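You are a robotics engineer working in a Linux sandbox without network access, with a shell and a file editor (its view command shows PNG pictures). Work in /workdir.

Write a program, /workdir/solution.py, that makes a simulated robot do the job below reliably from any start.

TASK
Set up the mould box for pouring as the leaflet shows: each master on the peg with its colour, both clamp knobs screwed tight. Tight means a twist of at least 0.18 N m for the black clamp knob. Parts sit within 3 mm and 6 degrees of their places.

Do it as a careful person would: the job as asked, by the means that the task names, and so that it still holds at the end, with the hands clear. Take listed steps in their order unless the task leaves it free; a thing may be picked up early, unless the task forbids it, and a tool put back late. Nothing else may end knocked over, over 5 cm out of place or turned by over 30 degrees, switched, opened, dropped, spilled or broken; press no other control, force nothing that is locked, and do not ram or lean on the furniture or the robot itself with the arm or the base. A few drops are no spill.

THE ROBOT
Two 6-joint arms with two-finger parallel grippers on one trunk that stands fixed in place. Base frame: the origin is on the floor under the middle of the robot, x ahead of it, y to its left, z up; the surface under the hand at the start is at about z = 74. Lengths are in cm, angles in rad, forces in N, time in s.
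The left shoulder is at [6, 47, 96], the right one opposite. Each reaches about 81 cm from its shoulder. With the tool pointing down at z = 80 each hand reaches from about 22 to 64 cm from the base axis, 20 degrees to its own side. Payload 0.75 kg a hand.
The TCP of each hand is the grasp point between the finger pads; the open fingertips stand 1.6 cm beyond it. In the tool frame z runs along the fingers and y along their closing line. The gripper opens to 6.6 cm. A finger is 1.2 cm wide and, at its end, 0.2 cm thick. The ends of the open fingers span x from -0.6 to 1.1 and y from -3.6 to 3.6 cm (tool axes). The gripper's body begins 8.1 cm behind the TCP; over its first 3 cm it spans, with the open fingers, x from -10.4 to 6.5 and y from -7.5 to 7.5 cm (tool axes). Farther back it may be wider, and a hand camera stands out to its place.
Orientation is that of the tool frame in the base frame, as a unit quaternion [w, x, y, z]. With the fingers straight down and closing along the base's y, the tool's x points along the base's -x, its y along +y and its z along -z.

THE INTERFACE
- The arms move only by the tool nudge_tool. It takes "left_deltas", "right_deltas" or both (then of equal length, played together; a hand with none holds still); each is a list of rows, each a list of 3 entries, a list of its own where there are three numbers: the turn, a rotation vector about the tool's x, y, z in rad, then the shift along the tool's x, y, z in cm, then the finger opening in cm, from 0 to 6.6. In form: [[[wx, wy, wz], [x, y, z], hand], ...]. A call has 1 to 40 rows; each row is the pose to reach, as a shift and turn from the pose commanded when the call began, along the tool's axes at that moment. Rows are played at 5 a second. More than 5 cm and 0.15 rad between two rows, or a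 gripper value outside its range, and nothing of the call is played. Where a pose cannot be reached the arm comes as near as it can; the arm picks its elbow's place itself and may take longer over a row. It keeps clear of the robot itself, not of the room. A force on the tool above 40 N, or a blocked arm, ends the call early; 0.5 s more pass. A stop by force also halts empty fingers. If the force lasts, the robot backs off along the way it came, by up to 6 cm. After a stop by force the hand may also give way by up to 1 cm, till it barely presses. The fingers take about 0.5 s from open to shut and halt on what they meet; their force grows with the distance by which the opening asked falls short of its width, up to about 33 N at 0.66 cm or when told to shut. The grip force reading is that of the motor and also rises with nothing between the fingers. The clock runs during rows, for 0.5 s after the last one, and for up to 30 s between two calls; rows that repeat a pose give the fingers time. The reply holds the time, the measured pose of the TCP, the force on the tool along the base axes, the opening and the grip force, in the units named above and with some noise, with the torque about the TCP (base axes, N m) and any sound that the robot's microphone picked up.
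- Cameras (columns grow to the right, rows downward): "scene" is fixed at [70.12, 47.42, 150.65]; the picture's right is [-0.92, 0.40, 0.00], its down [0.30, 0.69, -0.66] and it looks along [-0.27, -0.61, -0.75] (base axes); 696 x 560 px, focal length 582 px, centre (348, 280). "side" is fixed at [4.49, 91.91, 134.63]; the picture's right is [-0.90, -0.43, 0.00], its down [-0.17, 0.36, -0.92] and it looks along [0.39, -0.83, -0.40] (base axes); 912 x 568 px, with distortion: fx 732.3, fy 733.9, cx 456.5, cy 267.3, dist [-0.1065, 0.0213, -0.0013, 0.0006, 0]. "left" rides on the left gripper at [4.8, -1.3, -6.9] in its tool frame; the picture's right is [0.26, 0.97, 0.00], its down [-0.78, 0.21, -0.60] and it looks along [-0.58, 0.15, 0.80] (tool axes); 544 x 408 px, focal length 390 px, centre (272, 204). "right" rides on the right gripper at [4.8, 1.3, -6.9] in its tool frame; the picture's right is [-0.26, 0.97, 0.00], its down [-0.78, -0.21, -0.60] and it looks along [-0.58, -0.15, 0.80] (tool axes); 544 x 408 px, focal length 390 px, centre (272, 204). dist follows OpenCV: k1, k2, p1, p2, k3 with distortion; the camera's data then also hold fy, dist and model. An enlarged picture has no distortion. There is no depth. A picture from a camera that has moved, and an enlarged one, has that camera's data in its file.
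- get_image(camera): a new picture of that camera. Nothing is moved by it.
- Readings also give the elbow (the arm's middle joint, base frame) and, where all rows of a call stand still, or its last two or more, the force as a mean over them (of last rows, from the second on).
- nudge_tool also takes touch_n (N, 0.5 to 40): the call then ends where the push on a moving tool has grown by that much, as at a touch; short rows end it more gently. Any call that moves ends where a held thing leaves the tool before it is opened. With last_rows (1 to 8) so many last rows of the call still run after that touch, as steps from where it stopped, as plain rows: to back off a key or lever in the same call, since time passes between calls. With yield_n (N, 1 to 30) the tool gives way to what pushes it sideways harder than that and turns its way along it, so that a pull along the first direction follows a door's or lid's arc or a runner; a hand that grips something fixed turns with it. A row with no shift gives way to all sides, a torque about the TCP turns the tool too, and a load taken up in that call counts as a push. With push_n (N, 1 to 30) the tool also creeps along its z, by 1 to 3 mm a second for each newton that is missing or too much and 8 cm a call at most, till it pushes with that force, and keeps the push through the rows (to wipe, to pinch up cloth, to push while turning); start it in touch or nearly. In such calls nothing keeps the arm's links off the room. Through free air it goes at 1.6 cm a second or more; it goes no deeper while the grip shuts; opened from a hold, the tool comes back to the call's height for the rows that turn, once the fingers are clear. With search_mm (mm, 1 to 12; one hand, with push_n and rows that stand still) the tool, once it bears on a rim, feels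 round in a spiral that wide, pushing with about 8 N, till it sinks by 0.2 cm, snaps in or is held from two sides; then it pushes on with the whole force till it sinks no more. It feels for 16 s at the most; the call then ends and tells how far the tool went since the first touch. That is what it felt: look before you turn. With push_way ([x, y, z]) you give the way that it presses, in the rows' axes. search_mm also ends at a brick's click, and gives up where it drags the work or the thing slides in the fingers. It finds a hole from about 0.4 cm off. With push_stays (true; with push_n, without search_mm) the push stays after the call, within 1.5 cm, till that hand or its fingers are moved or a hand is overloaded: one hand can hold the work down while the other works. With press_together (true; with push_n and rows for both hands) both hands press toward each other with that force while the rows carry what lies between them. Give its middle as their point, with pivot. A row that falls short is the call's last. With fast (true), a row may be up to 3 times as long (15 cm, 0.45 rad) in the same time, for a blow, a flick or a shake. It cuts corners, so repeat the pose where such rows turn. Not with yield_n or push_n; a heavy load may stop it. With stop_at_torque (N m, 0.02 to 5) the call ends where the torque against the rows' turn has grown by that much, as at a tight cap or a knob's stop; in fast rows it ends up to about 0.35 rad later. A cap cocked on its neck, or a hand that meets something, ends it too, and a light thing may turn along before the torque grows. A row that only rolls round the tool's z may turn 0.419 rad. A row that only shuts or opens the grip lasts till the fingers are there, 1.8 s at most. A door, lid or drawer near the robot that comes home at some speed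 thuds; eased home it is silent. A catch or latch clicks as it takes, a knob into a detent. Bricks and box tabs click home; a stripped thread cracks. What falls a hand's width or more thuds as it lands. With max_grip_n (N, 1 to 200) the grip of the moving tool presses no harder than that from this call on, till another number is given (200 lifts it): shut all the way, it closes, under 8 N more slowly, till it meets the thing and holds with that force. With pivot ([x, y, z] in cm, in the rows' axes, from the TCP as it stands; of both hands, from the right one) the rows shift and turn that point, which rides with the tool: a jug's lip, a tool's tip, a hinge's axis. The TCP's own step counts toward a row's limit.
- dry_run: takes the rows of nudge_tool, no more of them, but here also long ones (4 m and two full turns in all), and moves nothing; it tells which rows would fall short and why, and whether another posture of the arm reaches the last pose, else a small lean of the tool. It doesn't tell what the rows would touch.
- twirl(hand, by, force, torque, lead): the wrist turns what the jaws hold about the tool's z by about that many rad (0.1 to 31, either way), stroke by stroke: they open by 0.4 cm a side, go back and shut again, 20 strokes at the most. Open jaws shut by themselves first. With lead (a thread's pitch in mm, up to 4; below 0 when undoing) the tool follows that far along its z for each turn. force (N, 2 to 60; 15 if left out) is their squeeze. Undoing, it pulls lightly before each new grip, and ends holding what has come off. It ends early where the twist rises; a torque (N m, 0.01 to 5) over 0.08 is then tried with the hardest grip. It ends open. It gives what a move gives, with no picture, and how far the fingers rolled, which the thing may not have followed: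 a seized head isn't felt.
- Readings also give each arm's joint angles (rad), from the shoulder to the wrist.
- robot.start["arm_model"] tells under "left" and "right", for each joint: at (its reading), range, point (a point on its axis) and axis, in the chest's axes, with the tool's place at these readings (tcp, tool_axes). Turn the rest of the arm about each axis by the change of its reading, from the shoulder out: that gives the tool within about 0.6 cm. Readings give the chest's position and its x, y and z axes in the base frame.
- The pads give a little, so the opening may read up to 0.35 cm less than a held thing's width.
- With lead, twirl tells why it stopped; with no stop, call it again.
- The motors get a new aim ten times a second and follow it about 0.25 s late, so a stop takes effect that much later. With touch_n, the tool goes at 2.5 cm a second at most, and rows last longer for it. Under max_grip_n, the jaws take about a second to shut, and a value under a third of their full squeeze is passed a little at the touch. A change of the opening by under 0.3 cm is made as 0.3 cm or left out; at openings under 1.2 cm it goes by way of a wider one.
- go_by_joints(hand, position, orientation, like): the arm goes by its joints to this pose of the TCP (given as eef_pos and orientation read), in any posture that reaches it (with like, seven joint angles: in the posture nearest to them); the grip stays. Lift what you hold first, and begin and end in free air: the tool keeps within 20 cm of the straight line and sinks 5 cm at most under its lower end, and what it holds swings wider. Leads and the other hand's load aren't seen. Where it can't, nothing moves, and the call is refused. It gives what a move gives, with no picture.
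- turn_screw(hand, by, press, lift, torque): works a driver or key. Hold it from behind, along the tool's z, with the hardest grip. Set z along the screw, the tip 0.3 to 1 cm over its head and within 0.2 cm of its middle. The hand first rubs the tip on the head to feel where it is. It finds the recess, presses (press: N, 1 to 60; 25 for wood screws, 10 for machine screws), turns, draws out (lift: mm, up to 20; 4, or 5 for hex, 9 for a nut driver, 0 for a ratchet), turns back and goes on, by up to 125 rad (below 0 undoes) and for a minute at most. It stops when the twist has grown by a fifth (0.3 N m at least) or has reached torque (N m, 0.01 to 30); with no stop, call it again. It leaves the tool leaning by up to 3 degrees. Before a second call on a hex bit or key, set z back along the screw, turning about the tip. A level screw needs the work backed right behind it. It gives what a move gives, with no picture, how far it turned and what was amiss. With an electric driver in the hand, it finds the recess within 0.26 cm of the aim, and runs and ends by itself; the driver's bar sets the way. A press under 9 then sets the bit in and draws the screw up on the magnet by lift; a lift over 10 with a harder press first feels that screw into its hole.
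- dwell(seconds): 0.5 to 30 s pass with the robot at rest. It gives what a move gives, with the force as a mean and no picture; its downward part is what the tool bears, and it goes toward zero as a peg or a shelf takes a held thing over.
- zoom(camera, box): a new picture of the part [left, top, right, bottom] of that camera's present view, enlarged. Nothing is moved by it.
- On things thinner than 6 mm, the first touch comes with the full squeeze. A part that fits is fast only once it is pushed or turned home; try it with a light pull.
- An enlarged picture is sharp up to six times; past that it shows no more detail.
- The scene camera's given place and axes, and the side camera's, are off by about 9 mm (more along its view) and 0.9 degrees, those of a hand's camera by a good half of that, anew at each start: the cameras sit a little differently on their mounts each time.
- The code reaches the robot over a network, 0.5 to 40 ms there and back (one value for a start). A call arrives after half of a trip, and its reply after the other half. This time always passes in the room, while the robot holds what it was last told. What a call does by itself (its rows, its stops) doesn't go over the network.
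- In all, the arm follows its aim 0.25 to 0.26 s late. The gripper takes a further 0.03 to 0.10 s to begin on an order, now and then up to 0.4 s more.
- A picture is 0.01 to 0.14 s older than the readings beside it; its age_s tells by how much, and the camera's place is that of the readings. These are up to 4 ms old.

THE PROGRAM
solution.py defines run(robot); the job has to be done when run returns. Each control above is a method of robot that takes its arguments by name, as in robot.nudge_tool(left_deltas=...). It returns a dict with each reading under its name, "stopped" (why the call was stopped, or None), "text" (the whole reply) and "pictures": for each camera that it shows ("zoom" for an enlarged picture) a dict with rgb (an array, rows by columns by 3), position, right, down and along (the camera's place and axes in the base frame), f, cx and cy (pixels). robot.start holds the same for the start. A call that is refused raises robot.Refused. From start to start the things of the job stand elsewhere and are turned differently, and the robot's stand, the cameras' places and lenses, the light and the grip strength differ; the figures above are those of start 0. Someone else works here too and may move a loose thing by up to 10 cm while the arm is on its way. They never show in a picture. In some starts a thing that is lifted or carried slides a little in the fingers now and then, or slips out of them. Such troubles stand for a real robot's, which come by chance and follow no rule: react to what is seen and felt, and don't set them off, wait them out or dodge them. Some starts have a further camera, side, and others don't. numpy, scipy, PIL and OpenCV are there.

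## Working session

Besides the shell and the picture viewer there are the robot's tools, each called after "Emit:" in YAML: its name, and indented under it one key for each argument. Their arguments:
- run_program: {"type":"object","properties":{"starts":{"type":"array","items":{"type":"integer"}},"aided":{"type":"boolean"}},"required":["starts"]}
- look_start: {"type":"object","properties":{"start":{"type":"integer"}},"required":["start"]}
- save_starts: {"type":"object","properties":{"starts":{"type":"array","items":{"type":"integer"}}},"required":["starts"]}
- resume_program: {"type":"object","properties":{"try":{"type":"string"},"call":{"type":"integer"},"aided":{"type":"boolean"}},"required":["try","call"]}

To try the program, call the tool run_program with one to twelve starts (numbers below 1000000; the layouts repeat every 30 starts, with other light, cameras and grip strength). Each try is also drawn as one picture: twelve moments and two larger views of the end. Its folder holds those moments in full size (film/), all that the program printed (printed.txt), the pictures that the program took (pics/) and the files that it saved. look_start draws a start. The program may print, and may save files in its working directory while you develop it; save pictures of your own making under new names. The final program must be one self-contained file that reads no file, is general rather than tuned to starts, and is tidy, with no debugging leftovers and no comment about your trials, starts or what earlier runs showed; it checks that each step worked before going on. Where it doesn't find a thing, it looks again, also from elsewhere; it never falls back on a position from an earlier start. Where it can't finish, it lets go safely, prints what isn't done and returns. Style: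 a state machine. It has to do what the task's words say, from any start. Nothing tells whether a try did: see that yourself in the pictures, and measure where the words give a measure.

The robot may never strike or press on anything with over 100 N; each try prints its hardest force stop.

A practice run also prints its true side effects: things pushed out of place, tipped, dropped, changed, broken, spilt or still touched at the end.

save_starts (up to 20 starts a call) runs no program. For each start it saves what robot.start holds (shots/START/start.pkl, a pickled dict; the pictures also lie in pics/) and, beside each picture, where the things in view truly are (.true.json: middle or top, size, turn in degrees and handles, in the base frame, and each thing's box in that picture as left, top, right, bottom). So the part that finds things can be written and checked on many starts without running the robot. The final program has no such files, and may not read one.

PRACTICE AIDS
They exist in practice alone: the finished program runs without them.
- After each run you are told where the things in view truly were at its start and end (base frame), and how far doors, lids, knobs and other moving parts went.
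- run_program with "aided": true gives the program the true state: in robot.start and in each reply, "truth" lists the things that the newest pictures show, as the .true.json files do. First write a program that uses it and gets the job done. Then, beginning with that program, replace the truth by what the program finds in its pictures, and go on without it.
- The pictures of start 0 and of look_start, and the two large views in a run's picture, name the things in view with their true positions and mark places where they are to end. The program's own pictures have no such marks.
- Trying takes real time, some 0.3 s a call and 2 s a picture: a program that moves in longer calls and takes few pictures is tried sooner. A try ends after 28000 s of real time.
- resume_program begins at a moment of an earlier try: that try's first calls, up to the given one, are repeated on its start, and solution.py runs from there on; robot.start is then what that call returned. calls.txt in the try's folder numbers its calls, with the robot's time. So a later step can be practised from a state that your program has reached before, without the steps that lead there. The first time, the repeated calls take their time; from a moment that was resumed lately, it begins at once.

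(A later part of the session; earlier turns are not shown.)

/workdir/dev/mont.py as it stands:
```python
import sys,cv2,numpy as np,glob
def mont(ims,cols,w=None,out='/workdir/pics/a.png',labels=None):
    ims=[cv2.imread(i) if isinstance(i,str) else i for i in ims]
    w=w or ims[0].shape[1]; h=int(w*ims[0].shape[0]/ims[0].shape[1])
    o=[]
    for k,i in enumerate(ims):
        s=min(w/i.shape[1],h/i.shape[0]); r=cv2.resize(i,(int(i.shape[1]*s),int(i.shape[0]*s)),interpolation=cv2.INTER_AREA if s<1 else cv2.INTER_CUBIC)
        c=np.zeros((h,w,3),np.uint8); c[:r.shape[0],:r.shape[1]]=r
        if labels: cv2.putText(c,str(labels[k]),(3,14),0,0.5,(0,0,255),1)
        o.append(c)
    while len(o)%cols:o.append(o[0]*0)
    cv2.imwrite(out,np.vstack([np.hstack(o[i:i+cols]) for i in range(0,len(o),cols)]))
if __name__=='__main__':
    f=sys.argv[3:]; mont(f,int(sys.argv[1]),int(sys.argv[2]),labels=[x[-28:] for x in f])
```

Emit:
run_program:
  starts: [62,63,64,65,66,67,68,69]
  aided: true

```text
start 62: the program ran to its end; ended at 1035 s after 796 calls; force stops 1, the hardest at 40 N; side effects: none; picture: runs/034_start62/film.png
truly, at the start (base frame, cm): mould box base middle [48.6, -13.5, 78.4], turned -166.0 degrees; grey nozzle master middle [48.0, 5.8, 76.1], turned -90.0 degrees; red nose master middle [48.0, 18.2, 76.2], turned -90.0 degrees; yellow tank master middle [48.0, 12.0, 76.2], turned -90.0 degrees; long mould wall middle [66.0, 15.5, 77.0], turned -90.0 degrees; short mould wall middle [55.5, 17.5, 77.0], turned -90.0 degrees; long mould wall middle [61.0, 15.5, 77.0], turned -90.0 degrees; short mould wall middle [55.5, 7.5, 77.0], turned -90.0 degrees; green clamp cross middle [61.0, -42.8, 75.7], turned -89.0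 degrees; orange pouring cup middle [48.0, -37.0, 76.3], turned -89.0 degrees; black clamp knob middle [48.0, -43.8, 75.2], turned -89.0 degrees; black clamp knob middle [48.1, -50.0, 75.2], turned -89.0 degrees; grey mould tray middle [54.0, -42.9, 74.8], turned -89.0 degrees; cream mould tray middle [56.0, 12.0, 74.7], turned -90.0 degrees
truly, at the end (base frame, cm): mould box base middle [29.3, -6.9, 78.4], turned -140.0 degrees; grey nozzle master middle [32.0, -4.7, 77.1], turned 40.0 degrees; red nose master middle [29.4, -6.9, 77.2], turned -81.0 degrees; yellow tank master middle [26.7, -9.0, 77.2], turned -96.0 degrees; long mould wall middle [27.0, -3.9, 78.0], turned -140.0 degrees; short mould wall middle [24.7, -10.7, 78.0], turned -50.0 degrees; long mould wall middle [31.8, -9.8, 78.0], turned -140.0 degrees; short mould wall middle [34.0, -3.0, 78.0], turned -50.0 degrees; green clamp cross middle [29.3, -6.9, 81.0], turned 40.0 degrees; orange pouring cup middle [29.3, -6.9, 82.1], turned -34.0 degrees; black clamp knob middle [35.8, -1.5, 82.2], turned -156.0 degrees; black clamp knob middle [22.9, -12.2, 82.2], turned -122.0 degrees; blue t-shirt middle [53.7, 40.8, 78.6], its own corners (two of the hem, then the upper outer ends) [[54.3, 43.5, 78.6], [44.5, 39.6, 74.1], [52.2, 43.3, 74.1], [60.3, 29.2, 74.1]], the middle of its top edge [52.7, 37.7, 74.7], 12% lying open; grey mould tray middle [53.5, -43.3, 74.8], turned -89.0 degrees; cream mould tray middle [54.0, 13.0, 74.7], turned -83.0 degrees; yellow duster middle [49.3, -67.6, 75.6], its own corners [[53.8, -64.3, 74.1], [60.3, -73.0, 74.1], [39.9, -63.6, 74.5], [38.1, -60.3, 75.1]], 24% lying open
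Setback: stopped in row 12 (right hand): the force on the tool passed its limit at 40 N (the readings are from after the stop); the commanded pose is now the measured one
Setback: the box does not follow
The mould box is set up.

start 63: the program ran to its end; ended at 865 s after 592 calls; force stops 0; side effects: none; picture: runs/034_start63/film.png
truly, at the start (base frame, cm): mould box base middle [55.7, -2.4, 78.4], turned 27.0 degrees; grey nozzle master middle [48.0, 15.8, 76.1], turned -90.0 degrees; red nose master middle [48.0, 28.2, 76.2], turned -90.0 degrees; yellow tank master middle [48.0, 22.0, 76.2], turned -90.0 degrees; long mould wall middle [66.0, 25.5, 77.0], turned -90.0 degrees; short mould wall middle [55.5, 27.5, 77.0], turned -90.0 degrees; long mould wall middle [61.0, 25.5, 77.0], turned -90.0 degrees; short mould wall middle [55.5, 17.5, 77.0], turned -90.0 degrees; green clamp cross middle [61.0, -29.1, 75.7], turned -96.0 degrees; orange pouring cup middle [48.7, -21.8, 76.3], turned -96.0 degrees; black clamp knob middle [48.0, -28.6, 75.2], turned -96.0 degrees; black clamp knob middle [47.4, -34.8, 75.2], turned -96.0 degrees; cream mould tray middle [56.0, 22.0, 74.7], turned -90.0 degrees; blue t-shirt middle [53.7, 50.8, 78.6], its own corners (two of the hem, then the upper outer ends) [[54.2, 53.5, 78.6], [44.5, 49.6, 74.1], [52.1, 53.4, 74.1], [60.2, 39.3, 74.1]], the middle of its top edge [52.7, 47.7, 74.7], 12% lying open
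truly, at the end (base frame, cm): mould box base middle [28.8, 0.8, 78.4], turned 45.0 degrees; grey nozzle master middle [26.4, -1.6, 77.1], turned 0.0 degrees; red nose master middle [28.8, 0.8, 77.2], turned 180.0 degrees; yellow tank master middle [31.2, 3.1, 77.2], turned -106.0 degrees; long mould wall middle [25.7, -4.7, 81.8], turned 135.0 degrees; short mould wall middle [33.1, 5.0, 78.0], turned -45.0 degrees; long mould wall middle [31.4, -1.9, 78.0], turned -135.0 degrees; short mould wall middle [24.7, 2.0, 78.0], turned -136.0 degrees; green clamp cross middle [61.0, -29.1, 75.7], turned -96.0 degrees; orange pouring cup middle [48.7, -21.8, 76.3], turned -96.0 degrees; black clamp knob middle [48.0, -28.6, 75.2], turned -96.0 degrees; black clamp knob middle [47.4, -34.8, 75.2], turned -96.0 degrees; blue t-shirt middle [53.7, 50.8, 78.6], its own corners (two of the hem, then the upper outer ends) [[54.2, 53.5, 78.6], [44.5, 49.6, 74.1], [52.1, 53.4, 74.1], [60.2, 39.3, 74.1]], the middle of its top edge [52.7, 47.7, 74.7], 12% lying open; grey mould tray middle [54.1, -28.4, 74.8], turned -96.0 degrees; yellow duster middle [49.3, -57.6, 75.6], its own corners [[53.8, -54.2, 74.1], [60.3, -62.9, 74.1], [39.9, -53.6, 74.5], [38.1, -50.3, 75.1]], 24% lying open; cream mould tray middle [56.3, 22.1, 74.7], turned -89.0 degrees
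Setback: stopped in row 17 (left hand): the held thing left the tool; the commanded pose is now the measured one
Setback: the long wall is not to be seen in the hand
Setback: the long wall is not home
Setback: the short wall is not to be seen in the hand
Setback: the short wall is not to be seen in the hand
Setback: the short wall is not to be seen in the hand
Setback: the short wall is not to be seen in the hand
Setback: the short wall is not to be seen in the hand
Setback: the short wall is not to be seen in the hand
Setback: the short wall is not to be seen in its place
Setback: the short wall is not to be seen
Setback: the short wall is not to be seen
Setback: the short wall is not to be seen
Not done: short wall, cross, knob, knob, cup

start 64: the program ran to its end; ended at 886 s after 857 calls; force stops 0; side effects: none; picture: runs/034_start64/film.png
truly, at the start (base frame, cm): mould box base middle [50.7, -3.1, 78.4], turned -95.0 degrees; grey nozzle master middle [48.0, 15.8, 76.1], turned -90.0 degrees; red nose master middle [48.0, 28.2, 76.2], turned -90.0 degrees; yellow tank master middle [48.0, 22.0, 76.2], turned -90.0 degrees; long mould wall middle [66.0, 25.5, 77.0], turned -90.0 degrees; short mould wall middle [55.5, 27.5, 77.0], turned -90.0 degrees; long mould wall middle [61.0, 25.5, 77.0], turned -90.0 degrees; short mould wall middle [55.5, 17.5, 77.0], turned -90.0 degrees; green clamp cross middle [61.2, -32.9, 75.7], turned -93.0 degrees; orange pouring cup middle [48.5, -26.3, 76.3], turned -93.0 degrees; black clamp knob middle [48.2, -33.1, 75.2], turned -93.0 degrees; black clamp knob middle [47.9, -39.3, 75.2], turned -93.0 degrees; cream mould tray middle [56.0, 22.0, 74.7], turned -90.0 degrees; grey mould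 tray middle [54.2, -32.6, 74.8], turned -93.0 degrees
truly, at the end (base frame, cm): mould box base middle [28.3, 0.4, 78.4], turned -101.0 degrees; grey nozzle master middle [28.9, 3.8, 77.1], turned -162.0 degrees; red nose master middle [28.3, 0.4, 77.2], turned -132.0 degrees; yellow tank master middle [27.6, -2.9, 77.2], turned -73.0 degrees; long mould wall middle [24.5, 0.1, 80.2], turned -98.0 degrees; short mould wall middle [54.9, 27.6, 77.0], turned -90.0 degrees; long mould wall middle [32.0, -0.3, 78.0], turned -101.0 degrees; short mould wall middle [55.0, 17.6, 77.0], turned -89.0 degrees; green clamp cross middle [61.2, -32.9, 75.7], turned -93.0 degrees; orange pouring cup middle [48.5, -26.3, 76.3], turned -93.0 degrees; black clamp knob middle [48.2, -33.1, 75.2], turned -93.0 degrees; black clamp knob middle [47.9, -39.3, 75.2], turned -93.0 degrees; grey mould tray middle [54.2, -32.6, 74.8], turned -93.0 degrees; blue t-shirt middle [53.7, 50.8, 78.6], its own corners (two of the hem, then the upper outer ends) [[54.3, 53.5, 78.6], [44.5, 49.6, 74.1], [52.2, 53.3, 74.1], [60.3, 39.2, 74.1]], the middle of its top edge [52.7, 47.7, 74.7], 12% lying open; yellow duster middle [49.3, -57.6, 75.6], its own corners [[53.8, -54.3, 74.1], [60.3, -63.0, 74.1], [39.9, -53.6, 74.5], [38.1, -50.3, 75.1]], 24% lying open; cream mould tray middle [55.5, 22.1, 74.7], turned -89.0 degrees
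Setback: the long wall does not go in
Setback: the long wall is not home
Setback: the long wall does not go in
Setback: the long wall does not go in
Setback: the long wall does not go in
Setback: the long wall does not go in
Setback: the long wall does not go in
Setback: the long wall does not go in
Setback: the long wall does not go in
Setback: the long wall does not go in
Not done: long wall, short wall, short wall, cross, knob, knob, cup

start 65: the program ran to its end; ended at 1961 s after 1378 calls; force stops 0; side effects: none; picture: runs/034_start65/film.png
truly, at the start (base frame, cm): mould box base middle [54.7, 2.1, 78.4], turned 141.0 degrees; grey nozzle master middle [48.0, 20.8, 76.1], turned -90.0 degrees; red nose master middle [48.0, 33.2, 76.2], turned -90.0 degrees; yellow tank master middle [48.0, 27.0, 76.2], turned -90.0 degrees; long mould wall middle [66.0, 30.5, 77.0], turned -90.0 degrees; short mould wall middle [55.5, 32.5, 77.0], turned -90.0 degrees; long mould wall middle [61.0, 30.5, 77.0], turned -90.0 degrees; short mould wall middle [55.5, 22.5, 77.0], turned -90.0 degrees; green clamp cross middle [62.0, -23.4, 75.7], turned -87.0 degrees; orange pouring cup middle [48.7, -18.0, 76.3], turned -87.0 degrees; black clamp knob middle [49.0, -24.8, 75.2], turned -87.0 degrees; black clamp knob middle [49.3, -31.0, 75.2], turned -87.0 degrees; cream mould tray middle [56.0, 27.0, 74.7], turned -90.0 degrees; blue t-shirt middle [53.7, 55.8, 78.6], its own corners (two of the hem, then the upper outer ends) [[54.3, 58.5, 78.6], [44.5, 54.6, 74.1], [52.2, 58.3, 74.1], [60.3, 44.2, 74.1]], the middle of its top edge [52.7, 52.7, 74.7], 12% lying open; grey mould tray middle [55.0, -23.7, 74.8], turned -87.0 degrees
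truly, at the end (base frame, cm): mould box base middle [30.2, -0.8, 78.4], turned 138.0 degrees; grey nozzle master middle [32.7, -3.0, 77.1], turned 170.0 degrees; red nose master middle [30.2, -0.7, 77.2], turned -134.0 degrees; yellow tank master middle [27.6, 1.5, 77.2], turned -116.0 degrees; long mould wall middle [32.7, 2.1, 78.0], turned 138.0 degrees; short mould wall middle [25.7, 3.3, 78.0], turned 48.0 degrees; long mould wall middle [25.3, -8.7, 74.2], turned -42.0 degrees; short mould wall middle [34.7, -4.7, 78.0], turned -132.0 degrees; green clamp cross middle [30.2, -0.8, 81.0], turned -42.0 degrees; orange pouring cup middle [47.4, -15.0, 76.4], turned -94.0 degrees; black clamp knob middle [23.9, 4.8, 82.2], turned -121.0 degrees; black clamp knob middle [36.4, -6.3, 82.2], turned 112.0 degrees; yellow duster middle [49.3, -52.6, 75.6], its own corners [[53.8, -49.3, 74.1], [60.3, -58.0, 74.1], [39.9, -48.6, 74.5], [38.1, -45.3, 75.1]], 24% lying open; cream mould tray middle [55.1, 27.2, 74.7], turned -90.0 degrees; grey mould tray middle [54.6, -23.4, 74.8], turned -88.0 degrees; blue t-shirt middle [53.7, 55.8, 78.6], its own corners (two of the hem, then the upper outer ends) [[54.3, 58.5, 78.6], [44.5, 54.6, 74.1], [52.2, 58.3, 74.1], [60.3, 44.2, 74.1]], the middle of its top edge [52.7, 52.7, 74.7], 12% lying open
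Setback: stopped in row 12 (right hand): the held thing left the tool; the commanded pose is now the measured one
Setback: stopped in row 13 (left hand): the held thing left the tool; the commanded pose is now the measured one
Setback: no grasp on the grey master
Setback: missed the grey master
Setback: the long wall does not go in
Setback: the cup is not to be seen
Setback: the cup is not to be seen
Setback: the cup is not to be seen
Setback: the cup is not to be seen
Setback: the cup is not to be seen
Setback: the cup is not to be seen
Setback: the cup is not to be seen
Setback: the cup is not to be seen
Setback: the cup is not to be seen
Setback: the cup is not to be seen
Not done: cup

start 66: the program ran to its end; ended at 1249 s after 1011 calls; force stops 0; side effects: none; picture: runs/034_start66/film.png
truly, at the start (base frame, cm): mould box base middle [49.1, -12.1, 78.4], turned 145.0 degrees; grey nozzle master middle [48.0, 5.8, 76.1], turned -90.0 degrees; red nose master middle [48.0, 18.2, 76.2], turned -90.0 degrees; yellow tank master middle [48.0, 12.0, 76.2], turned -90.0 degrees; long mould wall middle [66.0, 15.5, 77.0], turned -90.0 degrees; short mould wall middle [55.5, 17.5, 77.0], turned -90.0 degrees; long mould wall middle [61.0, 15.5, 77.0], turned -90.0 degrees; short mould wall middle [55.5, 7.5, 77.0], turned -90.0 degrees; green clamp cross middle [62.9, -42.3, 75.7], turned -90.0 degrees; orange pouring cup middle [49.9, -36.2, 76.3], turned -90.0 degrees; black clamp knob middle [49.9, -43.0, 75.2], turned -90.0 degrees; black clamp knob middle [49.8, -49.2, 75.2], turned -90.0 degrees; grey mould tray middle [55.9, -42.2, 74.8], turned -90.0 degrees; cream mould tray middle [56.0, 12.0, 74.7], turned -90.0 degrees
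truly, at the end (base frame, cm): mould box base middle [30.4, -1.0, 78.4], turned 140.0 degrees; grey nozzle master middle [33.1, -3.2, 77.1], turned -84.0 degrees; red nose master middle [30.4, -1.0, 77.2], turned -115.0 degrees; yellow tank master middle [27.9, 1.1, 77.2], turned -23.0 degrees; long mould wall middle [32.9, 1.9, 78.0], turned -40.0 degrees; short mould wall middle [25.8, 2.8, 78.0], turned -130.0 degrees; long mould wall middle [28.0, -3.9, 78.0], turned 140.0 degrees; short mould wall middle [35.0, -4.9, 78.0], turned -130.0 degrees; green clamp cross middle [30.5, -1.1, 81.0], turned -40.0 degrees; orange pouring cup middle [49.5, -34.9, 76.3], turned -92.0 degrees; black clamp knob middle [51.1, -42.7, 75.2], turned -102.0 degrees; black clamp knob middle [24.0, 4.4, 82.4], turned 16.0 degrees; blue t-shirt middle [53.7, 40.8, 78.6], its own corners (two of the hem, then the upper outer ends) [[54.3, 43.5, 78.6], [44.5, 39.6, 74.1], [52.2, 43.3, 74.1], [60.3, 29.2, 74.1]], the middle of its top edge [52.7, 37.7, 74.7], 12% lying open; grey mould tray middle [55.5, -41.0, 74.8], turned -91.0 degrees; cream mould tray middle [53.4, 13.1, 74.7], turned -85.0 degrees; yellow duster middle [49.3, -67.6, 75.6], its own corners [[53.8, -64.3, 74.1], [60.3, -73.0, 74.1], [39.9, -63.6, 74.5], [38.1, -60.3, 75.1]], 24% lying open
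Setback: the knob is not on its rod
Setback: the knob does not go in
Setback: the knob is not to be seen in the hand
Setback: the knob is not to be seen in the hand
Setback: the knob is not to be seen in the hand
Setback: the knob does not go in
Setback: the knob is not to be seen in the hand
Setback: the knob is not to be seen in the hand
Setback: the knob is not to be seen in the hand
Setback: the knob does not go in
Not done: knob, knob, cup

start 67: the program ran to its end; ended at 1064 s after 795 calls; force stops 0; side effects: none; picture: runs/034_start67/film.png
truly, at the start (base frame, cm): mould box base middle [54.2, -4.3, 78.4], turned -77.0 degrees; grey nozzle master middle [48.0, 15.8, 76.1], turned -90.0 degrees; red nose master middle [48.0, 28.2, 76.2], turned -90.0 degrees; yellow tank master middle [48.0, 22.0, 76.2], turned -90.0 degrees; long mould wall middle [66.0, 25.5, 77.0], turned -90.0 degrees; short mould wall middle [55.5, 27.5, 77.0], turned -90.0 degrees; long mould wall middle [61.0, 25.5, 77.0], turned -90.0 degrees; short mould wall middle [55.5, 17.5, 77.0], turned -90.0 degrees; green clamp cross middle [63.2, -29.0, 75.7], turned -89.0 degrees; orange pouring cup middle [50.1, -23.1, 76.3], turned -89.0 degrees; black clamp knob middle [50.2, -29.9, 75.2], turned -89.0 degrees; black clamp knob middle [50.3, -36.1, 75.2], turned -89.0 degrees; cream mould tray middle [56.0, 22.0, 74.7], turned -90.0 degrees; grey mould tray middle [56.2, -29.1, 74.8], turned -89.0 degrees
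truly, at the end (base frame, cm): mould box base middle [29.8, -7.3, 78.4], turned -136.0 degrees; grey nozzle master middle [32.2, -4.9, 77.1], turned 165.0 degrees; red nose master middle [29.8, -7.3, 77.2], turned -166.0 degrees; yellow tank master middle [27.3, -9.6, 77.2], turned -107.0 degrees; long mould wall middle [27.2, -4.5, 78.0], turned -136.0 degrees; short mould wall middle [34.1, -3.1, 78.0], turned -46.0 degrees; long mould wall middle [32.4, -10.0, 78.0], turned -136.0 degrees; short mould wall middle [25.4, -11.4, 78.0], turned 134.0 degrees; green clamp cross middle [29.8, -7.4, 81.0], turned -136.0 degrees; orange pouring cup middle [29.8, -7.3, 82.1], turned -26.0 degrees; black clamp knob middle [23.7, -13.1, 82.2], turned -127.0 degrees; black clamp knob middle [35.9, -1.5, 82.2], turned -175.0 degrees; blue t-shirt middle [53.7, 50.8, 78.6], its own corners (two of the hem, then the upper outer ends) [[54.2, 53.5, 78.6], [44.5, 49.6, 74.1], [52.1, 53.4, 74.1], [60.2, 39.3, 74.1]], the middle of its top edge [52.7, 47.7, 74.7], 12% lying open; grey mould tray middle [55.9, -30.0, 74.8], turned -86.0 degrees; yellow duster middle [49.3, -57.6, 75.6], its own corners [[53.8, -54.2, 74.1], [60.3, -62.9, 74.1], [39.9, -53.6, 74.5], [38.1, -50.3, 75.1]], 24% lying open; cream mould tray middle [55.4, 22.1, 74.7], turned -90.0 degrees
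Setback: stopped in row 8 (right hand): the held thing left the tool; the commanded pose is now the measured one
Setback: the base is not where it was
Setback: stopped in row 15 (right hand): the held thing left the tool; the commanded pose is now the measured one
The mould box is set up.

start 68: the program ran to its end; ended at 1336 s after 1109 calls; force stops 1, the hardest at 41 N; side effects: none; picture: runs/034_start68/film.png
truly, at the start (base frame, cm): mould box base middle [50.3, -3.1, 78.4], turned 46.0 degrees; grey nozzle master middle [48.0, 15.8, 76.1], turned -90.0 degrees; red nose master middle [48.0, 28.2, 76.2], turned -90.0 degrees; yellow tank master middle [48.0, 22.0, 76.2], turned -90.0 degrees; long mould wall middle [66.0, 25.5, 77.0], turned -90.0 degrees; short mould wall middle [55.5, 27.5, 77.0], turned -90.0 degrees; long mould wall middle [61.0, 25.5, 77.0], turned -90.0 degrees; short mould wall middle [55.5, 17.5, 77.0], turned -90.0 degrees; green clamp cross middle [62.2, -32.4, 75.7], turned -92.0 degrees; orange pouring cup middle [49.4, -26.0, 76.3], turned -92.0 degrees; black clamp knob middle [49.2, -32.8, 75.2], turned -92.0 degrees; black clamp knob middle [49.0, -39.0, 75.2], turned -92.0 degrees; blue t-shirt middle [53.7, 50.8, 78.6], its own corners (two of the hem, then the upper outer ends) [[54.2, 53.5, 78.6], [44.5, 49.6, 74.1], [52.1, 53.4, 74.1], [60.2, 39.3, 74.1]], the middle of its top edge [52.7, 47.7, 74.7], 12% lying open; grey mould tray middle [55.2, -32.2, 74.8], turned -92.0 degrees
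truly, at the end (base frame, cm): mould box base middle [28.8, -7.2, 78.4], turned 42.0 degrees; grey nozzle master middle [26.2, -9.5, 77.1], turned -154.0 degrees; red nose master middle [28.8, -7.2, 77.2], turned 178.0 degrees; yellow tank master middle [31.3, -4.9, 77.2], turned -108.0 degrees; long mould wall middle [31.3, -10.1, 78.0], turned -138.0 degrees; short mould wall middle [33.2, -3.2, 78.0], turned -48.0 degrees; long mould wall middle [26.2, -4.4, 78.0], turned -138.0 degrees; short mould wall middle [24.3, -11.2, 78.0], turned -48.0 degrees; green clamp cross middle [28.7, -7.3, 81.0], turned -138.0 degrees; orange pouring cup middle [28.7, -7.2, 82.1], turned -34.0 degrees; black clamp knob middle [22.5, -12.8, 82.2], turned -157.0 degrees; black clamp knob middle [35.0, -1.6, 82.2], turned 115.0 degrees; blue t-shirt middle [53.7, 50.8, 78.6], its own corners (two of the hem, then the upper outer ends) [[54.2, 53.5, 78.6], [44.5, 49.6, 74.1], [52.1, 53.4, 74.1], [60.2, 39.3, 74.1]], the middle of its top edge [52.7, 47.7, 74.7], 12% lying open; grey mould tray middle [55.2, -32.3, 74.8], turned -91.0 degrees; yellow duster middle [49.3, -57.6, 75.6], its own corners [[53.8, -54.2, 74.1], [60.3, -62.9, 74.1], [39.9, -53.6, 74.5], [38.1, -50.3, 75.1]], 24% lying open; cream mould tray middle [56.9, 21.8, 74.7], turned -88.0 degrees
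Setback: stopped in row 2 (left hand): the force on the tool passed its limit at 41 N (the readings are from after the stop); the commanded pose is now the measured one
Setback: the long wall does not go in
Setback: the long wall does not go in
Setback: the long wall does not go in
The mould box is set up.

start 69: the program ran to its end; ended at 1381 s after 1085 calls; force stops 0; side effects: none; picture: runs/034_start69/film.png
truly, at the start (base frame, cm): mould box base middle [50.8, -10.3, 78.4], turned 12.0 degrees; grey nozzle master middle [48.0, 10.8, 76.1], turned -90.0 degrees; red nose master middle [48.0, 23.2, 76.2], turned -90.0 degrees; yellow tank master middle [48.0, 17.0, 76.2], turned -90.0 degrees; long mould wall middle [66.0, 20.5, 77.0], turned -90.0 degrees; short mould wall middle [55.5, 22.5, 77.0], turned -90.0 degrees; long mould wall middle [61.0, 20.5, 77.0], turned -90.0 degrees; short mould wall middle [55.5, 12.5, 77.0], turned -90.0 degrees; green clamp cross middle [61.5, -36.2, 75.7], turned -82.0 degrees; orange pouring cup middle [47.8, -31.9, 76.3], turned -82.0 degrees; black clamp knob middle [48.7, -38.7, 75.2], turned -82.0 degrees; black clamp knob middle [49.5, -44.8, 75.2], turned -82.0 degrees; cream mould tray middle [56.0, 17.0, 74.7], turned -90.0 degrees
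truly, at the end (base frame, cm): mould box base middle [30.3, -1.0, 78.4], turned -8.0 degrees; grey nozzle master middle [27.0, -0.5, 77.1], turned -143.0 degrees; red nose master middle [30.4, -1.0, 77.2], turned -97.0 degrees; yellow tank master middle [33.7, -1.5, 77.2], turned -158.0 degrees; long mould wall middle [29.8, -4.8, 78.0], turned -8.0 degrees; short mould wall middle [37.3, -2.6, 78.0], turned 86.0 degrees; long mould wall middle [30.8, 2.7, 78.0], turned 172.0 degrees; short mould wall middle [24.4, -0.1, 78.0], turned -98.0 degrees; green clamp cross middle [30.4, -1.1, 81.0], turned -8.0 degrees; orange pouring cup middle [30.4, -1.1, 82.1], turned -30.0 degrees; black clamp knob middle [38.6, -2.2, 82.2], turned -87.0 degrees; black clamp knob middle [22.0, 0.2, 82.2], turned 142.0 degrees; blue t-shirt middle [53.7, 45.8, 78.6], its own corners (two of the hem, then the upper outer ends) [[54.2, 48.5, 78.6], [44.5, 44.6, 74.1], [52.1, 48.4, 74.1], [60.2, 34.3, 74.1]], the middle of its top edge [52.7, 42.7, 74.7], 12% lying open; grey mould tray middle [54.5, -37.2, 74.8], turned -82.0 degrees; cream mould tray middle [52.4, 17.2, 74.7], turned -89.0 degrees; yellow duster middle [49.3, -62.6, 75.6], its own corners [[53.8, -59.2, 74.1], [60.3, -67.9, 74.1], [39.9, -58.6, 74.5], [38.1, -55.3, 75.1]], 24% lying open
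Setback: stopped in row 11 (right hand): the held thing left the tool; the commanded pose is now the measured one
Setback: a pose is out of reach
Setback: the short wall does not go in
Setback: the short wall does not go in
Setback: the short wall does not go in
The mould box is set up.
```

```bash
cd /workdir; grep -n "SETBACK\|== pick" runs/034_start63/log.txt | cut -c1-100 | head -14; W=185 ./l 034_start63 236 345 ' base 0\| base 1\|trim\|search' | head -64
```

```text
12:  29.3 SETBACK stopped in row 17 (left hand): the held thing left the tool; the commanded pose is
98: 124.9 == pick call 70 cpu 29 v18
128: 162.8 == pick call 104 cpu 34 v31
158: 198.5 == pick call 144 cpu 39 v44
188: 230.1 == pick call 177 cpu 43 v57
202: 250.4 SETBACK the long wall is not to be seen in the hand
233: 288.7 == pick call 219 cpu 51 v73
262: 321.6 SETBACK the long wall is not home
268: 338.4 == pick call 257 cpu 59 v85
300: 378.6 == pick call 292 cpu 66 v97
331: 416.5 == pick call 330 cpu 72 v109
333: 416.5 == pick call 330 cpu 72 v109
347: 439.1 SETBACK the short wall is not to be seen in the hand
360: 459.6 SETBACK the short wall is not to be seen in the hand
 236.3 see long wall 0.684 155 [0.05 -2.27 -0.46 0.09 0.9 -0.08]
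 239.6 at grasp [0.16 -0.1 -0.17 -0.21 -0.2 0.06] width 0.38
 242.1 == carry call 187 cpu 44 v59
 242.1 seat [0. 3.83 0. 0. 0. 0.] 0.0
 242.1 watch [0.19 0.17 0.16 0.14 0.14 0.13 0.13 0.13]
 249.0 == insert call 191 cpu 44 v60
 250.4 measure long wall [0.55 0.48] [0.07 -0.07 0.04 0.25 -0.05 -0.37]
 250.4 slid? [0.53 0.54] [0.56 0.7 0.78 2.22 -4.37 0.95]
 250.4 SETBACK the long wall is not to be seen in the hand
 250.4 == recover call 194 cpu 46 v63
 263.3 == bring_base call 197 cpu 46 v63
 263.3 == resume call 197 cpu 46 v63
 263.3 == carry call 197 cpu 46 v63
 263.3 seat [0. 3.83 0. 0. 0. 0.] 0.0
 263.3 watch [0.21 0.18 0.17 0.15 0.15 0.14 0.14 0.13]
 274.1 == insert call 200 cpu 46 v64
 275.4 measure long wall [0.56 0.51] [0.58 0.54 0.76 1.67 -3.48 0.81]
 275.4 slid? [0.56 0.5] [0.05 0.06 0.02 0.53 -0.71 0.13]
 275.4 SEEN [0.79 -0.21 6.77 -1.42 -3.78 0.98] depth [-1.98 -2.68] true [40.87 -9.49 -1. -0. -0. -135.]
 281.9 PECK long wall 0 [-0. -0.] [-0.06 -0.12 4.8 -0.41 -0.19 0.14] -> [0.14 0.07 3.67 0.59 -0.82 0.84] [0.1, 0.8, 1.2]
 281.9 measure long wall [0.64 0.54] [0.01 0.01 0.11 0.36 -0.93 0.39]
 281.9 slid? [0.67 0.51] [0.04 0.03 0.01 0.32 -0.53 0.02]
 281.9 SEEN [0.18 0.07 3.67 0.1 -1.44 1.36] depth [0.91 0.64] true [40.87 -9.49 -1. -0. -0. -135.]
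 281.9 == seat_part call 212 cpu 50 v70
 285.6 home [-0. -0.09 0.15 0.06 0.03 -0.11] [-0.2, 0.0, 4.2]
 288.7 == check call 216 cpu 50 v70
 288.7 measure long wall [0.57 0.63] [0.09 -0.03 0.01 -0.53 -0.07 -0.55]
 288.7 slid? [0.77 0.59] [-0.01 0.05 -0.04 0.42 0.25 0.05]
 288.7 CHECK long wall [0.07 -0.03 -0.03 0.04 0.2 -0.5] [-0.01 -0.05] true [40.87 -9.49 -1. -0. -0. -135.]
 288.7 == tick_off call 219 cpu 51 v73
 288.7 == next_step call 219 cpu 51 v73
 288.7 == pick call 219 cpu 51 v73
 288.7 plan long wall left tip [0. 0. 3.] way [0. 0. -1.] lean -4.0 57.918
 294.8 see long wall 0.861 122 [0.48 -0.24 -0.19 -0.04 8.31 0.04]
 296.0 see long wall 0.776 161 [-0.37 0.17 0.1 -0.02 6.5 -0.08]
 300.1 at grasp [-0.18 0.14 -0.94 -0.05 0.65 0.13] width 0.38
 302.6 == carry call 230 cpu 52 v75
 302.6 seat [0. -3.83 0. 0. 0. 0.] 0.0
 302.6 watch [0.21 0.21 0.18 0.15 0.15 0.13 0.13 0.12]
 307.9 == insert call 234 cpu 52 v76
 309.3 measure long wall [1. 0.96] [0.04 -0. 0.23 0.53 0.02 0.19]
 309.3 SEEN [-0.01 -0.23 6.8 -0.53 -0.36 -0.1] depth [-2.32 -2.39] true [0. -0.27 6.6 -0. -0. -180.]
 314.7 again [0. 0.06 4.13 0.39 -0.23 -0.2] [-0.6, 0.0, 1.9]
 315.6 PECK long wall 0 [0. 0.] [0.01 -0.17 5.05 -0.31 0.18 0.19] -> [0.01 0.09 3.93 0.54 -0.16 -0.05] [0.6, 0.3, 2.0]
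 315.6 measure long wall [0.99 0.97] [0.02 0.03 0.08 0.1 0.12 -0.13]
 315.6 SEEN [0.02 0.08 3.87 0.93 -0.04 -0.06] depth [0.57 0.56] true [0.07 0.08 3.8 -0. -0. -180.]
 315.6 == seat_part call 246 cpu 55 v82
 318.3 home [-0. 0. 0.22 -0.25 0.12 -0.13] [0.6, -1.5, 1.5]
 321.6 == check call 250 cpu 55 v82
 321.6 measure long wall [0.57 0.09] [0.24 -0.27 0.01 -0.59 -0.41 0.31]
 321.6 slid? [0.98 0.99] [-0. -0.13 3.33 -8.54 -2.25 -0.98]
 321.6 CHECK long wall [-0.08 -0.4 3.35 -8.34 4.58 -0.65] [3.77 2.93] true [0.14 0.15 2.6 0. 0. 179.]
 321.6 SETBACK the long wall is not home
 321.6 == recover call 253 cpu 59 v85
 338.4 == bring_base call 257 cpu 59 v85
 338.4 == resume call 257 cpu 59 v85
 338.4 == survey call 257 cpu 59 v85
 338.4 == next_step call 257 cpu 59 v85
 338.4 == pick call 257 cpu 59 v85
 338.4 plan long wall right tip [0. 0. 3.] way [0. 0. -1.] lean 0.0 55.367
 342.1 see long wall 0.721 104 [-0.33 0.22 -0.33 2.07 2.35 0.26]
 343.5 see long wall 0.724 145 [0.08 -0.13 -0.19 -2.48 -2.27 0.35]
```

```bash
cd /workdir; W=185 ./l 034_start63 95 237 ' base 0\| base 1\|trim' | grep -E "wall" | head -30; ls runs/034_start63/ | grep -E "survey|v05[78]"
```

```text
 118.9 search long wall [67.41 25.62 74.24 89.28] 0.821 39 0.567 0.828 True
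 118.9 search long wall [62.18 25.6 74.37 89.68] 0.906 32 0.412 0.85 True
 118.9 search long wall [56.58 19.72 74.33 89.98] 0.714 63 0.914 0.571 True
 118.9 FOUND long wall [56.58 19.72 74.33 -0.81 -1.08 89.98] true (([4.48, 5.79, 0.07]), [10.9, 0.5, 5.2])
 118.9 search long wall [56.6 25.42 74.3 90.08] 0.717 53 0.41 0.639 True
 118.9 search long wall [62.09 25.6 74.44 90.39] 0.871 31 0.408 0.857 True
 118.9 search long wall [67.37 25.63 74.25 89.73] 0.842 38 0.565 0.833 True
 118.9 search short wall [67.3 23.38 74.31 89.62] 0.784 37 0.952 0.82 True
 118.9 search short wall [62.15 23.38 74.39 89.58] 0.839 31 0.695 0.838 True
 118.9 FOUND short wall [67.3 23.38 74.31 -1.02 -0.82 89.62] true (([-11.74, 4.11, 0.09]), [6.5, 0.5, 5.2])
 118.9 search short wall [67.31 23.4 74.28 89.96] 0.757 37 0.012 0.0 True
 118.9 search short wall [67.34 23.39 74.27 89.34] 0.784 37 0.0 0.0 True
 118.9 search short wall [56.96 27.65 74.31 96.81] 0.839 31 0.592 0.68 True
 118.9 search short wall [57.01 27.68 74.25 97.45] 0.839 31 0.59 0.676 True
 118.9 search short wall [67.37 23.67 74.24 89.82] 0.704 27 0.002 0.0 True
 118.9 search short wall [67.36 23.39 74.25 89.31] 0.811 37 0.0 0.0 True
 118.9 search short wall [56.96 27.65 74.31 96.83] 0.839 31 0.592 0.68 True
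 118.9 search short wall [57. 27.69 74.26 97.48] 0.8 30 0.59 0.676 True
 124.9 search long wall [66.96 25.45 74.53 89.89] 0.846 52 1.0 0.898 True
 124.9 search long wall [61.95 25.48 74.48 89.87] 1.0 71 1.0 0.897 True
 124.9 FOUND long wall [61.95 25.48 74.48 -1.34 -1.35 89.87] true (([-0.87, 0.02, -0.08]), [10.9, 0.5, 5.2])
 124.9 search short wall [67.19 27.72 74.29 90.74] 0.906 32 0.979 0.891 True
 124.9 search short wall [56.43 27.51 74.38 89.96] 1.0 41 1.0 0.869 True
 124.9 search short wall [56.46 27.53 74.32 90.19] 1.0 40 0.986 0.874 True
 124.9 FOUND short wall [56.43 27.51 74.38 -0.89 -0.95 89.96] true (([-0.88, -0.01, 0.02]), [6.5, 0.5, 5.2])
 230.1 plan long wall left tip [0. 0. 3.] way [0. 0. -1.] lean 0.0 57.3
 234.9 see long wall 0.62 100 [0.79 1.42 0. -0.01 -9.21 -0.03]
 236.3 see long wall 0.684 155 [0.05 -2.27 -0.46 0.09 0.9 -0.08]
v013_survey.jpg
v013_survey.pkl
v014_survey.jpg
v014_survey.pkl
v015_survey.jpg
v015_survey.pkl
v016_survey.jpg
v016_survey.pkl
v017_survey.jpg
v017_survey.pkl
v057_long_wall.jpg
v057_long_wall.pkl
v058_long_wall.jpg
v058_long_wall.pkl
v157_survey.jpg
v157_survey.pkl
v158_survey.jpg
v158_survey.pkl
v159_survey.jpg
v159_survey.pkl
v160_survey.jpg
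v160_survey.pkl
v161_survey.jpg
v161_survey.pkl
v162_survey.jpg
v162_survey.pkl
v163_survey.jpg
v163_survey.pkl
v164_survey.jpg
v164_survey.pkl
v165_survey.jpg
v165_survey.pkl
v166_survey.jpg
v166_survey.pkl
v167_survey.jpg
v167_survey.pkl
v168_survey.jpg
v168_survey.pkl
v169_survey.jpg
v169_survey.pkl
v170_survey.jpg
v170_survey.pkl
v171_survey.jpg
v171_survey.pkl
v172_survey.jpg
v172_survey.pkl
v173_survey.jpg
v173_survey.pkl
v174_survey.jpg
v174_survey.pkl
v175_survey.jpg
v175_survey.pkl
v176_survey.jpg
v176_survey.pkl
v177_survey.jpg
v177_survey.pkl
v178_survey.jpg
v178_survey.pkl
v179_survey.jpg
v179_survey.pkl
v180_survey.jpg
v180_survey.pkl
v181_survey.jpg
v181_survey.pkl
v182_survey.jpg
v182_survey.pkl
v183_survey.jpg
v183_survey.pkl
v184_survey.jpg
v184_survey.pkl
v185_survey.jpg
v185_survey.pkl
v186_survey.jpg
v186_survey.pkl
v187_survey.jpg
v187_survey.pkl
v188_survey.jpg
v188_survey.pkl
v189_survey.jpg
v189_survey.pkl
v190_survey.jpg
v190_survey.pkl
v191_survey.jpg
v191_survey.pkl
v192_survey.jpg
v192_survey.pkl
v193_survey.jpg
v193_survey.pkl
v194_survey.jpg
v194_survey.pkl
v195_survey.jpg
v195_survey.pkl
v196_survey.jpg
v196_survey.pkl
v197_survey.jpg
v197_survey.pkl
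v198_survey.jpg
v198_survey.pkl
v199_survey.jpg
v199_survey.pkl
v200_survey.jpg
v200_survey.pkl
v201_survey.jpg
v201_survey.pkl
v202_survey.jpg
v202_survey.pkl
v203_survey.jpg
v203_survey.pkl
v204_survey.jpg
v204_survey.pkl
v205_survey.jpg
v205_survey.pkl
v206_survey.jpg
v206_survey.pkl
v207_survey.jpg
v207_survey.pkl
v208_survey.jpg
v208_survey.pkl
v209_survey.jpg
v209_survey.pkl
v210_survey.jpg
v210_survey.pkl
v211_survey.jpg
v211_survey.pkl
v212_survey.jpg
v212_survey.pkl
v213_survey.jpg
v213_survey.pkl
```

```bash
cd /workdir; cat v; python3 dev/mont.py 3 440 runs/034_start63/v01[4567]_survey.jpg runs/034_start63/v05[78]_long_wall.jpg
```

```text
#!/bin/bash
# v RUN cols width numbers...
cd /workdir; rm -f pics/a.png; r=$1; c=$2; w=$3; shift 3; f=""
for n in "$@"; do f="$f $(ls runs/$r*/v$(printf %03d $((10#$n)))*.jpg)"; done
python3 dev/mont.py $c $w $f
```

View /workdir/pics/a.png

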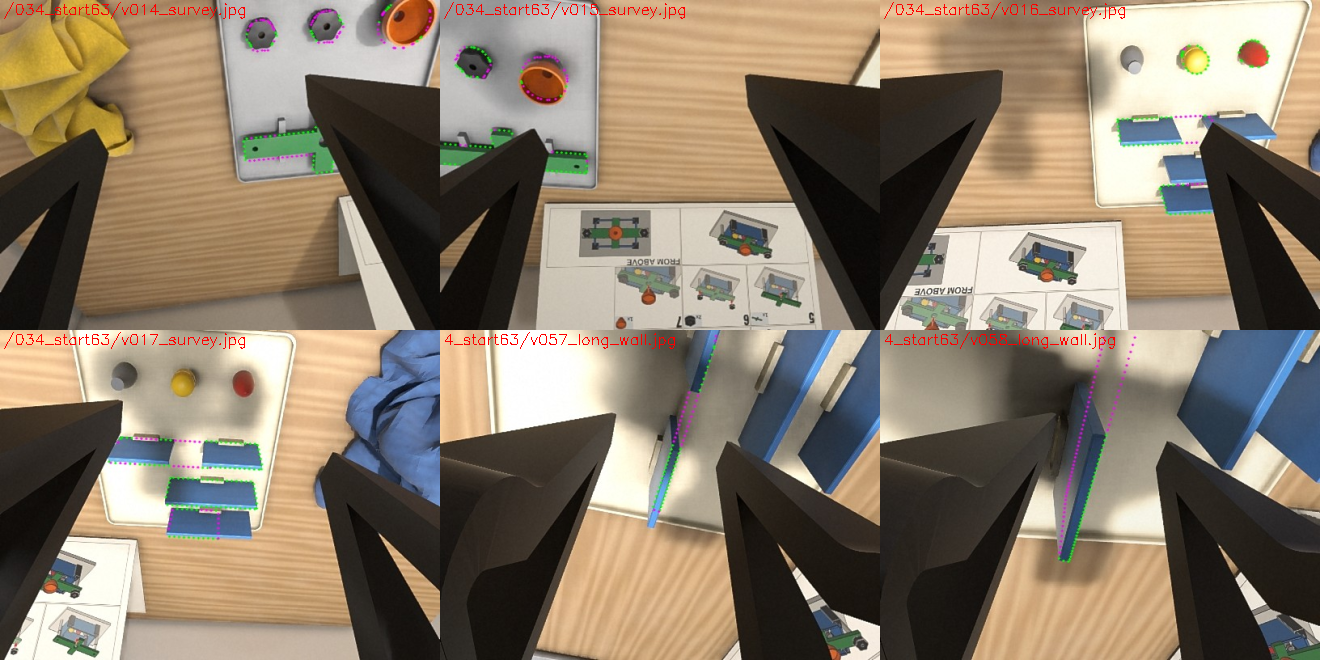

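```bash
cd /workdir; grep -E "SETBACK|== pick" runs/034_start64/log.txt | cut -c1-60 | head -9;  W=175 ./l 034_start64 250 470 ' base 0\| base 1\|trim\|search\|again\|== \|watch\|measure' | head -60
```

```text
 127.1 == pick call 64 cpu 30 v19
 165.8 == pick call 103 cpu 36 v32
 197.2 == pick call 135 cpu 40 v45
 230.1 == pick call 169 cpu 44 v58
 269.0 == pick call 210 cpu 49 v70
 325.8 SETBACK the long wall does not go in
 360.7 SETBACK the long wall is not home
 372.5 == pick call 312 cpu 60 v107
 430.7 SETBACK the long wall does not go in
 252.4 SEEN [0.23 -0.02 6.87 0.13 -0.07 0.04] depth [-2.42 -2.43] true [0.3 0.01 6.7 -0. -0. -180.]
 262.5 PECK long wall 0 [0. 0.] [0.01 0.01 4.46 -0.71 0.69 0.33] -> [-0. 0.06 3.82 -0.72 0.69 0.11] [0.8, -2.2, 3.1]
 262.5 SEEN [0.02 0.06 3.74 -1.19 0.46 -0.14] depth [0.66 0.75] true [0.08 0.07 3.6 -0. -0. -180.]
 265.4 home [-0.05 -0.01 0.05 -0.29 0.14 -0.04] [-3.0, 5.7, 5.3]
 269.0 slid? [0.86 0.93] [0.12 -0.02 -0.04 -0.32 -1.11 0.22]
 269.0 CHECK long wall [-0.05 -0.06 -0.04 -0.36 0.08 0.53] [-0.03 -0.05] true [0.01 -0.05 0. -0. -0. -180.]
 269.0 plan long wall left tip [0. 0. 3.] way [-0.41 0. -0.91] lean -7.5 58.805
 278.1 see long wall 0.942 121 [-0.51 0.1 0.2 0.1 0.61 0.25]
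 279.6 see long wall 0.929 155 [-0.02 0.07 -0.07 -0.07 -0.44 0.37]
 283.8 at grasp [0.11 0.03 -0.43 0.1 -0.25 0.24] width 0.41
 286.3 seat [0. -3.83 0. 0. 0. 180.] 0.0
 293.7 SEEN [0.37 0.48 6.31 3.29 -0.02 0.13] depth [-1.87 -1.88] true [0.29 0.12 6.4 -0. -0. -180.]
 297.5 PECK long wall 0 [0. 0.] [-0.1 -0.11 4.97 -0.51 0.21 0.18] -> [0.03 -0.05 4.33 -0.13 -0.25 0.2] [-0.5, 2.9, 9.1]
 297.5 SEEN [-0.02 -0. 4.26 0.8 -0.95 -0.29] depth [0.27 0.1] true [-0.04 -0.26 4.4 -0. -0. -180.]
 299.3 SEEN [0.01 0.24 5.74 -0.06 -0.14 -0.28] depth [-1.28 -1.31] true [-0.01 0.05 5.8 -0. -0. -180.]
 305.1 PECK long wall 1 [-0. 0.] [-0.12 -0.11 4.87 -0.57 0.16 -0.23] -> [0.02 0.09 4.26 -0.01 -0.36 -0.57] [-1.7, 3.6, 9.2]
 305.1 SEEN [0.04 0.07 4.24 0.11 -0.95 -0.23] depth [0.29 0.11] true [-0.06 -0.16 4.4 -0. -0. -180.]
 306.9 SEEN [0.15 0.05 5.77 0.19 0.13 0.] depth [-1.34 -1.32] true [0.15 -0.22 5.8 -0. -0. -179.]
 314.8 PECK long wall 2 [0.01 -0.05] [-0.16 -0.16 5.15 -0.6 0.42 0.11] -> [0.01 -0.07 4.28 -0.1 -0.1 0.28] [-2.7, 5.5, 10.9]
 314.8 SEEN [0.04 -0. 4.23 0.65 -0.8 0.38] depth [0.29 0.14] true [-0.04 -0.26 4.4 -0. -0. -179.]
 316.5 SEEN [0.13 -0.06 5.58 -0.28 0.02 0.21] depth [-1.14 -1.14] true [0.15 -0.22 5.7 -0. -0. -179.]
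 325.8 PECK long wall 3 [0.05 0.04] [-0.02 -0.06 4.89 -0.68 0.35 -0.02] -> [0.12 0.19 4.19 0.03 -0.09 0.03] [-1.4, 1.7, 6.8]
 325.8 SEEN [0.12 0.3 4.12 0.46 -0.26 0.19] depth [0.35 0.3] true [0.01 -0.04 4.3 -0. -0. -179.]
 325.8 SETBACK the long wall does not go in
 337.3 seat [0. -3.83 0. 0. 0. 180.] 0.0
 347.5 SEEN [-0.21 -0.47 6.3 -3.17 1.11 0.83] depth [-1.96 -1.75] true [-0.22 -0.4 6.2 -0. -0. -179.]
 354.5 PECK long wall 0 [-0. -0.] [-0.14 -0.1 5.08 -0.27 0.67 0.08] -> [-0.03 0.12 4.2 0.56 0.17 0.27] [-2.8, 6.2, 7.0]
 354.5 SEEN [0.06 0.29 3.99 1.72 0.55 0.19] depth [0.4 0.5] true [0.01 -0.04 4.2 -0. -0. -180.]
 357.1 home [-0.73 -0.13 1.98 -0.08 1.78 0.45] [-6.7, 15.8, 28.0]
 360.7 slid? [0.98 0.27] [0.03 -0.04 1.99 -5.14 2.6 0.27]
 360.7 CHECK long wall [-0.01 0.3 2.1 1.14 6.82 -0.21] [2.72 1.47] true [0.28 -0.01 2.1 -0. -0. -180.]
 360.7 SETBACK the long wall is not home
 372.5 plan long wall left tip [0. 0. 3.] way [0. 0. -1.] lean 0.0 48.231
 376.8 see long wall 0.97 100 [0.32 -0.39 0.14 -0.58 -2.27 0.72]
 378.2 see long wall 0.899 168 [0.12 -1.05 0.19 -1.05 -3.28 0.95]
 381.9 at grasp [-0.12 0.14 -0.73 0.39 0.21 -0.19] width 0.41
 384.3 seat [0. -3.83 0. 0. 0. 180.] 0.0
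 400.3 slid? [0.82 0.5] [-0.55 -0.24 0.49 -6.77 5.32 -1.94]
 400.3 SEEN [-0.47 -0.21 6.45 0.41 10.63 -0.08] depth [-2.99 -1.03] true [1.31 -0.11 5.5 -0. -0. -180.]
 406.5 PECK long wall 0 [0. 0.] [-0.15 -0.08 4.93 -0.19 0.15 0.13] -> [0.11 0.1 3.8 0.47 -1.25 0.19] [-2.0, 6.3, 4.1]
 406.5 slid? [1. 1.] [0.15 0. -0. -1.05 -5.11 -0.03]
 406.5 SEEN [1.03 -0.3 4.63 -4.41 -1.15 -0.09] depth [-0.08 -0.3] true [1.26 0.18 4.3 -0. -0. -180.]
 410.3 SEEN [0.01 -0.14 6.03 -0.45 0.95 0.31] depth [-1.68 -1.5] true [0.24 0.19 5.6 -0. -0. -180.]
 414.1 PECK long wall 1 [-0. 0.] [-0.18 -0.09 5.07 -0.21 0.09 -0.22] -> [-0.16 -0.11 4.72 0.1 -0.45 -0.15] [-1.4, 4.6, 12.9]
 414.1 SEEN [-0.17 -0.15 4.75 -0.16 0.06 -0.07] depth [-0.31 -0.3] true [0.04 0.15 4.4 0. 0. 179.]
 415.6 SEEN [0.29 0.21 5.19 0.47 -1. -0.12] depth [-0.66 -0.85] true [0.4 0.42 5. -0. -0. -180.]
 423.8 PECK long wall 2 [0.03 -0.05] [-0.18 -0.2 5.21 -0.34 0.62 0.26] -> [0.04 -0.1 4.75 -0.03 0.07 0.26] [-1.2, 8.2, 9.5]
 423.8 SEEN [-0. -0.06 4.71 0.24 0.32 0.14] depth [-0.3 -0.24] true [0.24 0.19 4.4 -0. -0. -180.]
 425.3 SEEN [0.02 -0.14 5.93 -0.01 0.43 0.28] depth [-1.53 -1.45] true [0.24 0.19 5.7 -0. -0. -180.]
 430.7 PECK long wall 3 [0.02 0.05] [-0.11 -0.06 4.91 -0.16 0.59 -0.01] -> [-0.16 -0.04 4.73 -0.25 0.66 -0.] [0.5, 0.6, 11.2]
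 430.7 SEEN [-0.13 -0. 4.65 -0.14 0.65 -0.28] depth [-0.27 -0.15] true [0.12 0.27 4.4 -0. -0. -180.]
 430.7 SETBACK the long wall does not go in
 443.3 seat [0. -3.83 0. 0. 0. 180.] 0.0
 454.3 SEEN [0.06 0.01 5.72 -0.25 -0.72 -0.08] depth [-1.21 -1.35] true [0.32 0.31 5.2 -0. -0. -180.]
 458.2 PECK long wall 0 [-0. -0.] [-0.04 -0.07 4.74 0.06 -0.12 0.03] -> [-0.02 -0.11 4.7 0.21 -0.1 0.05] [1.2, -2.1, 21.8]
 458.2 SEEN [-0.04 -0.16 4.75 -0.01 0.04 0.18] depth [-0.32 -0.31] true [0.14 0.17 4.4 -0. -0. -180.]
 459.7 SEEN [0.2 0.2 4.88 0.52 0. 0.01] depth [-0.44 -0.44] true [0.47 0.54 4.8 -0. -0. -180.]
```

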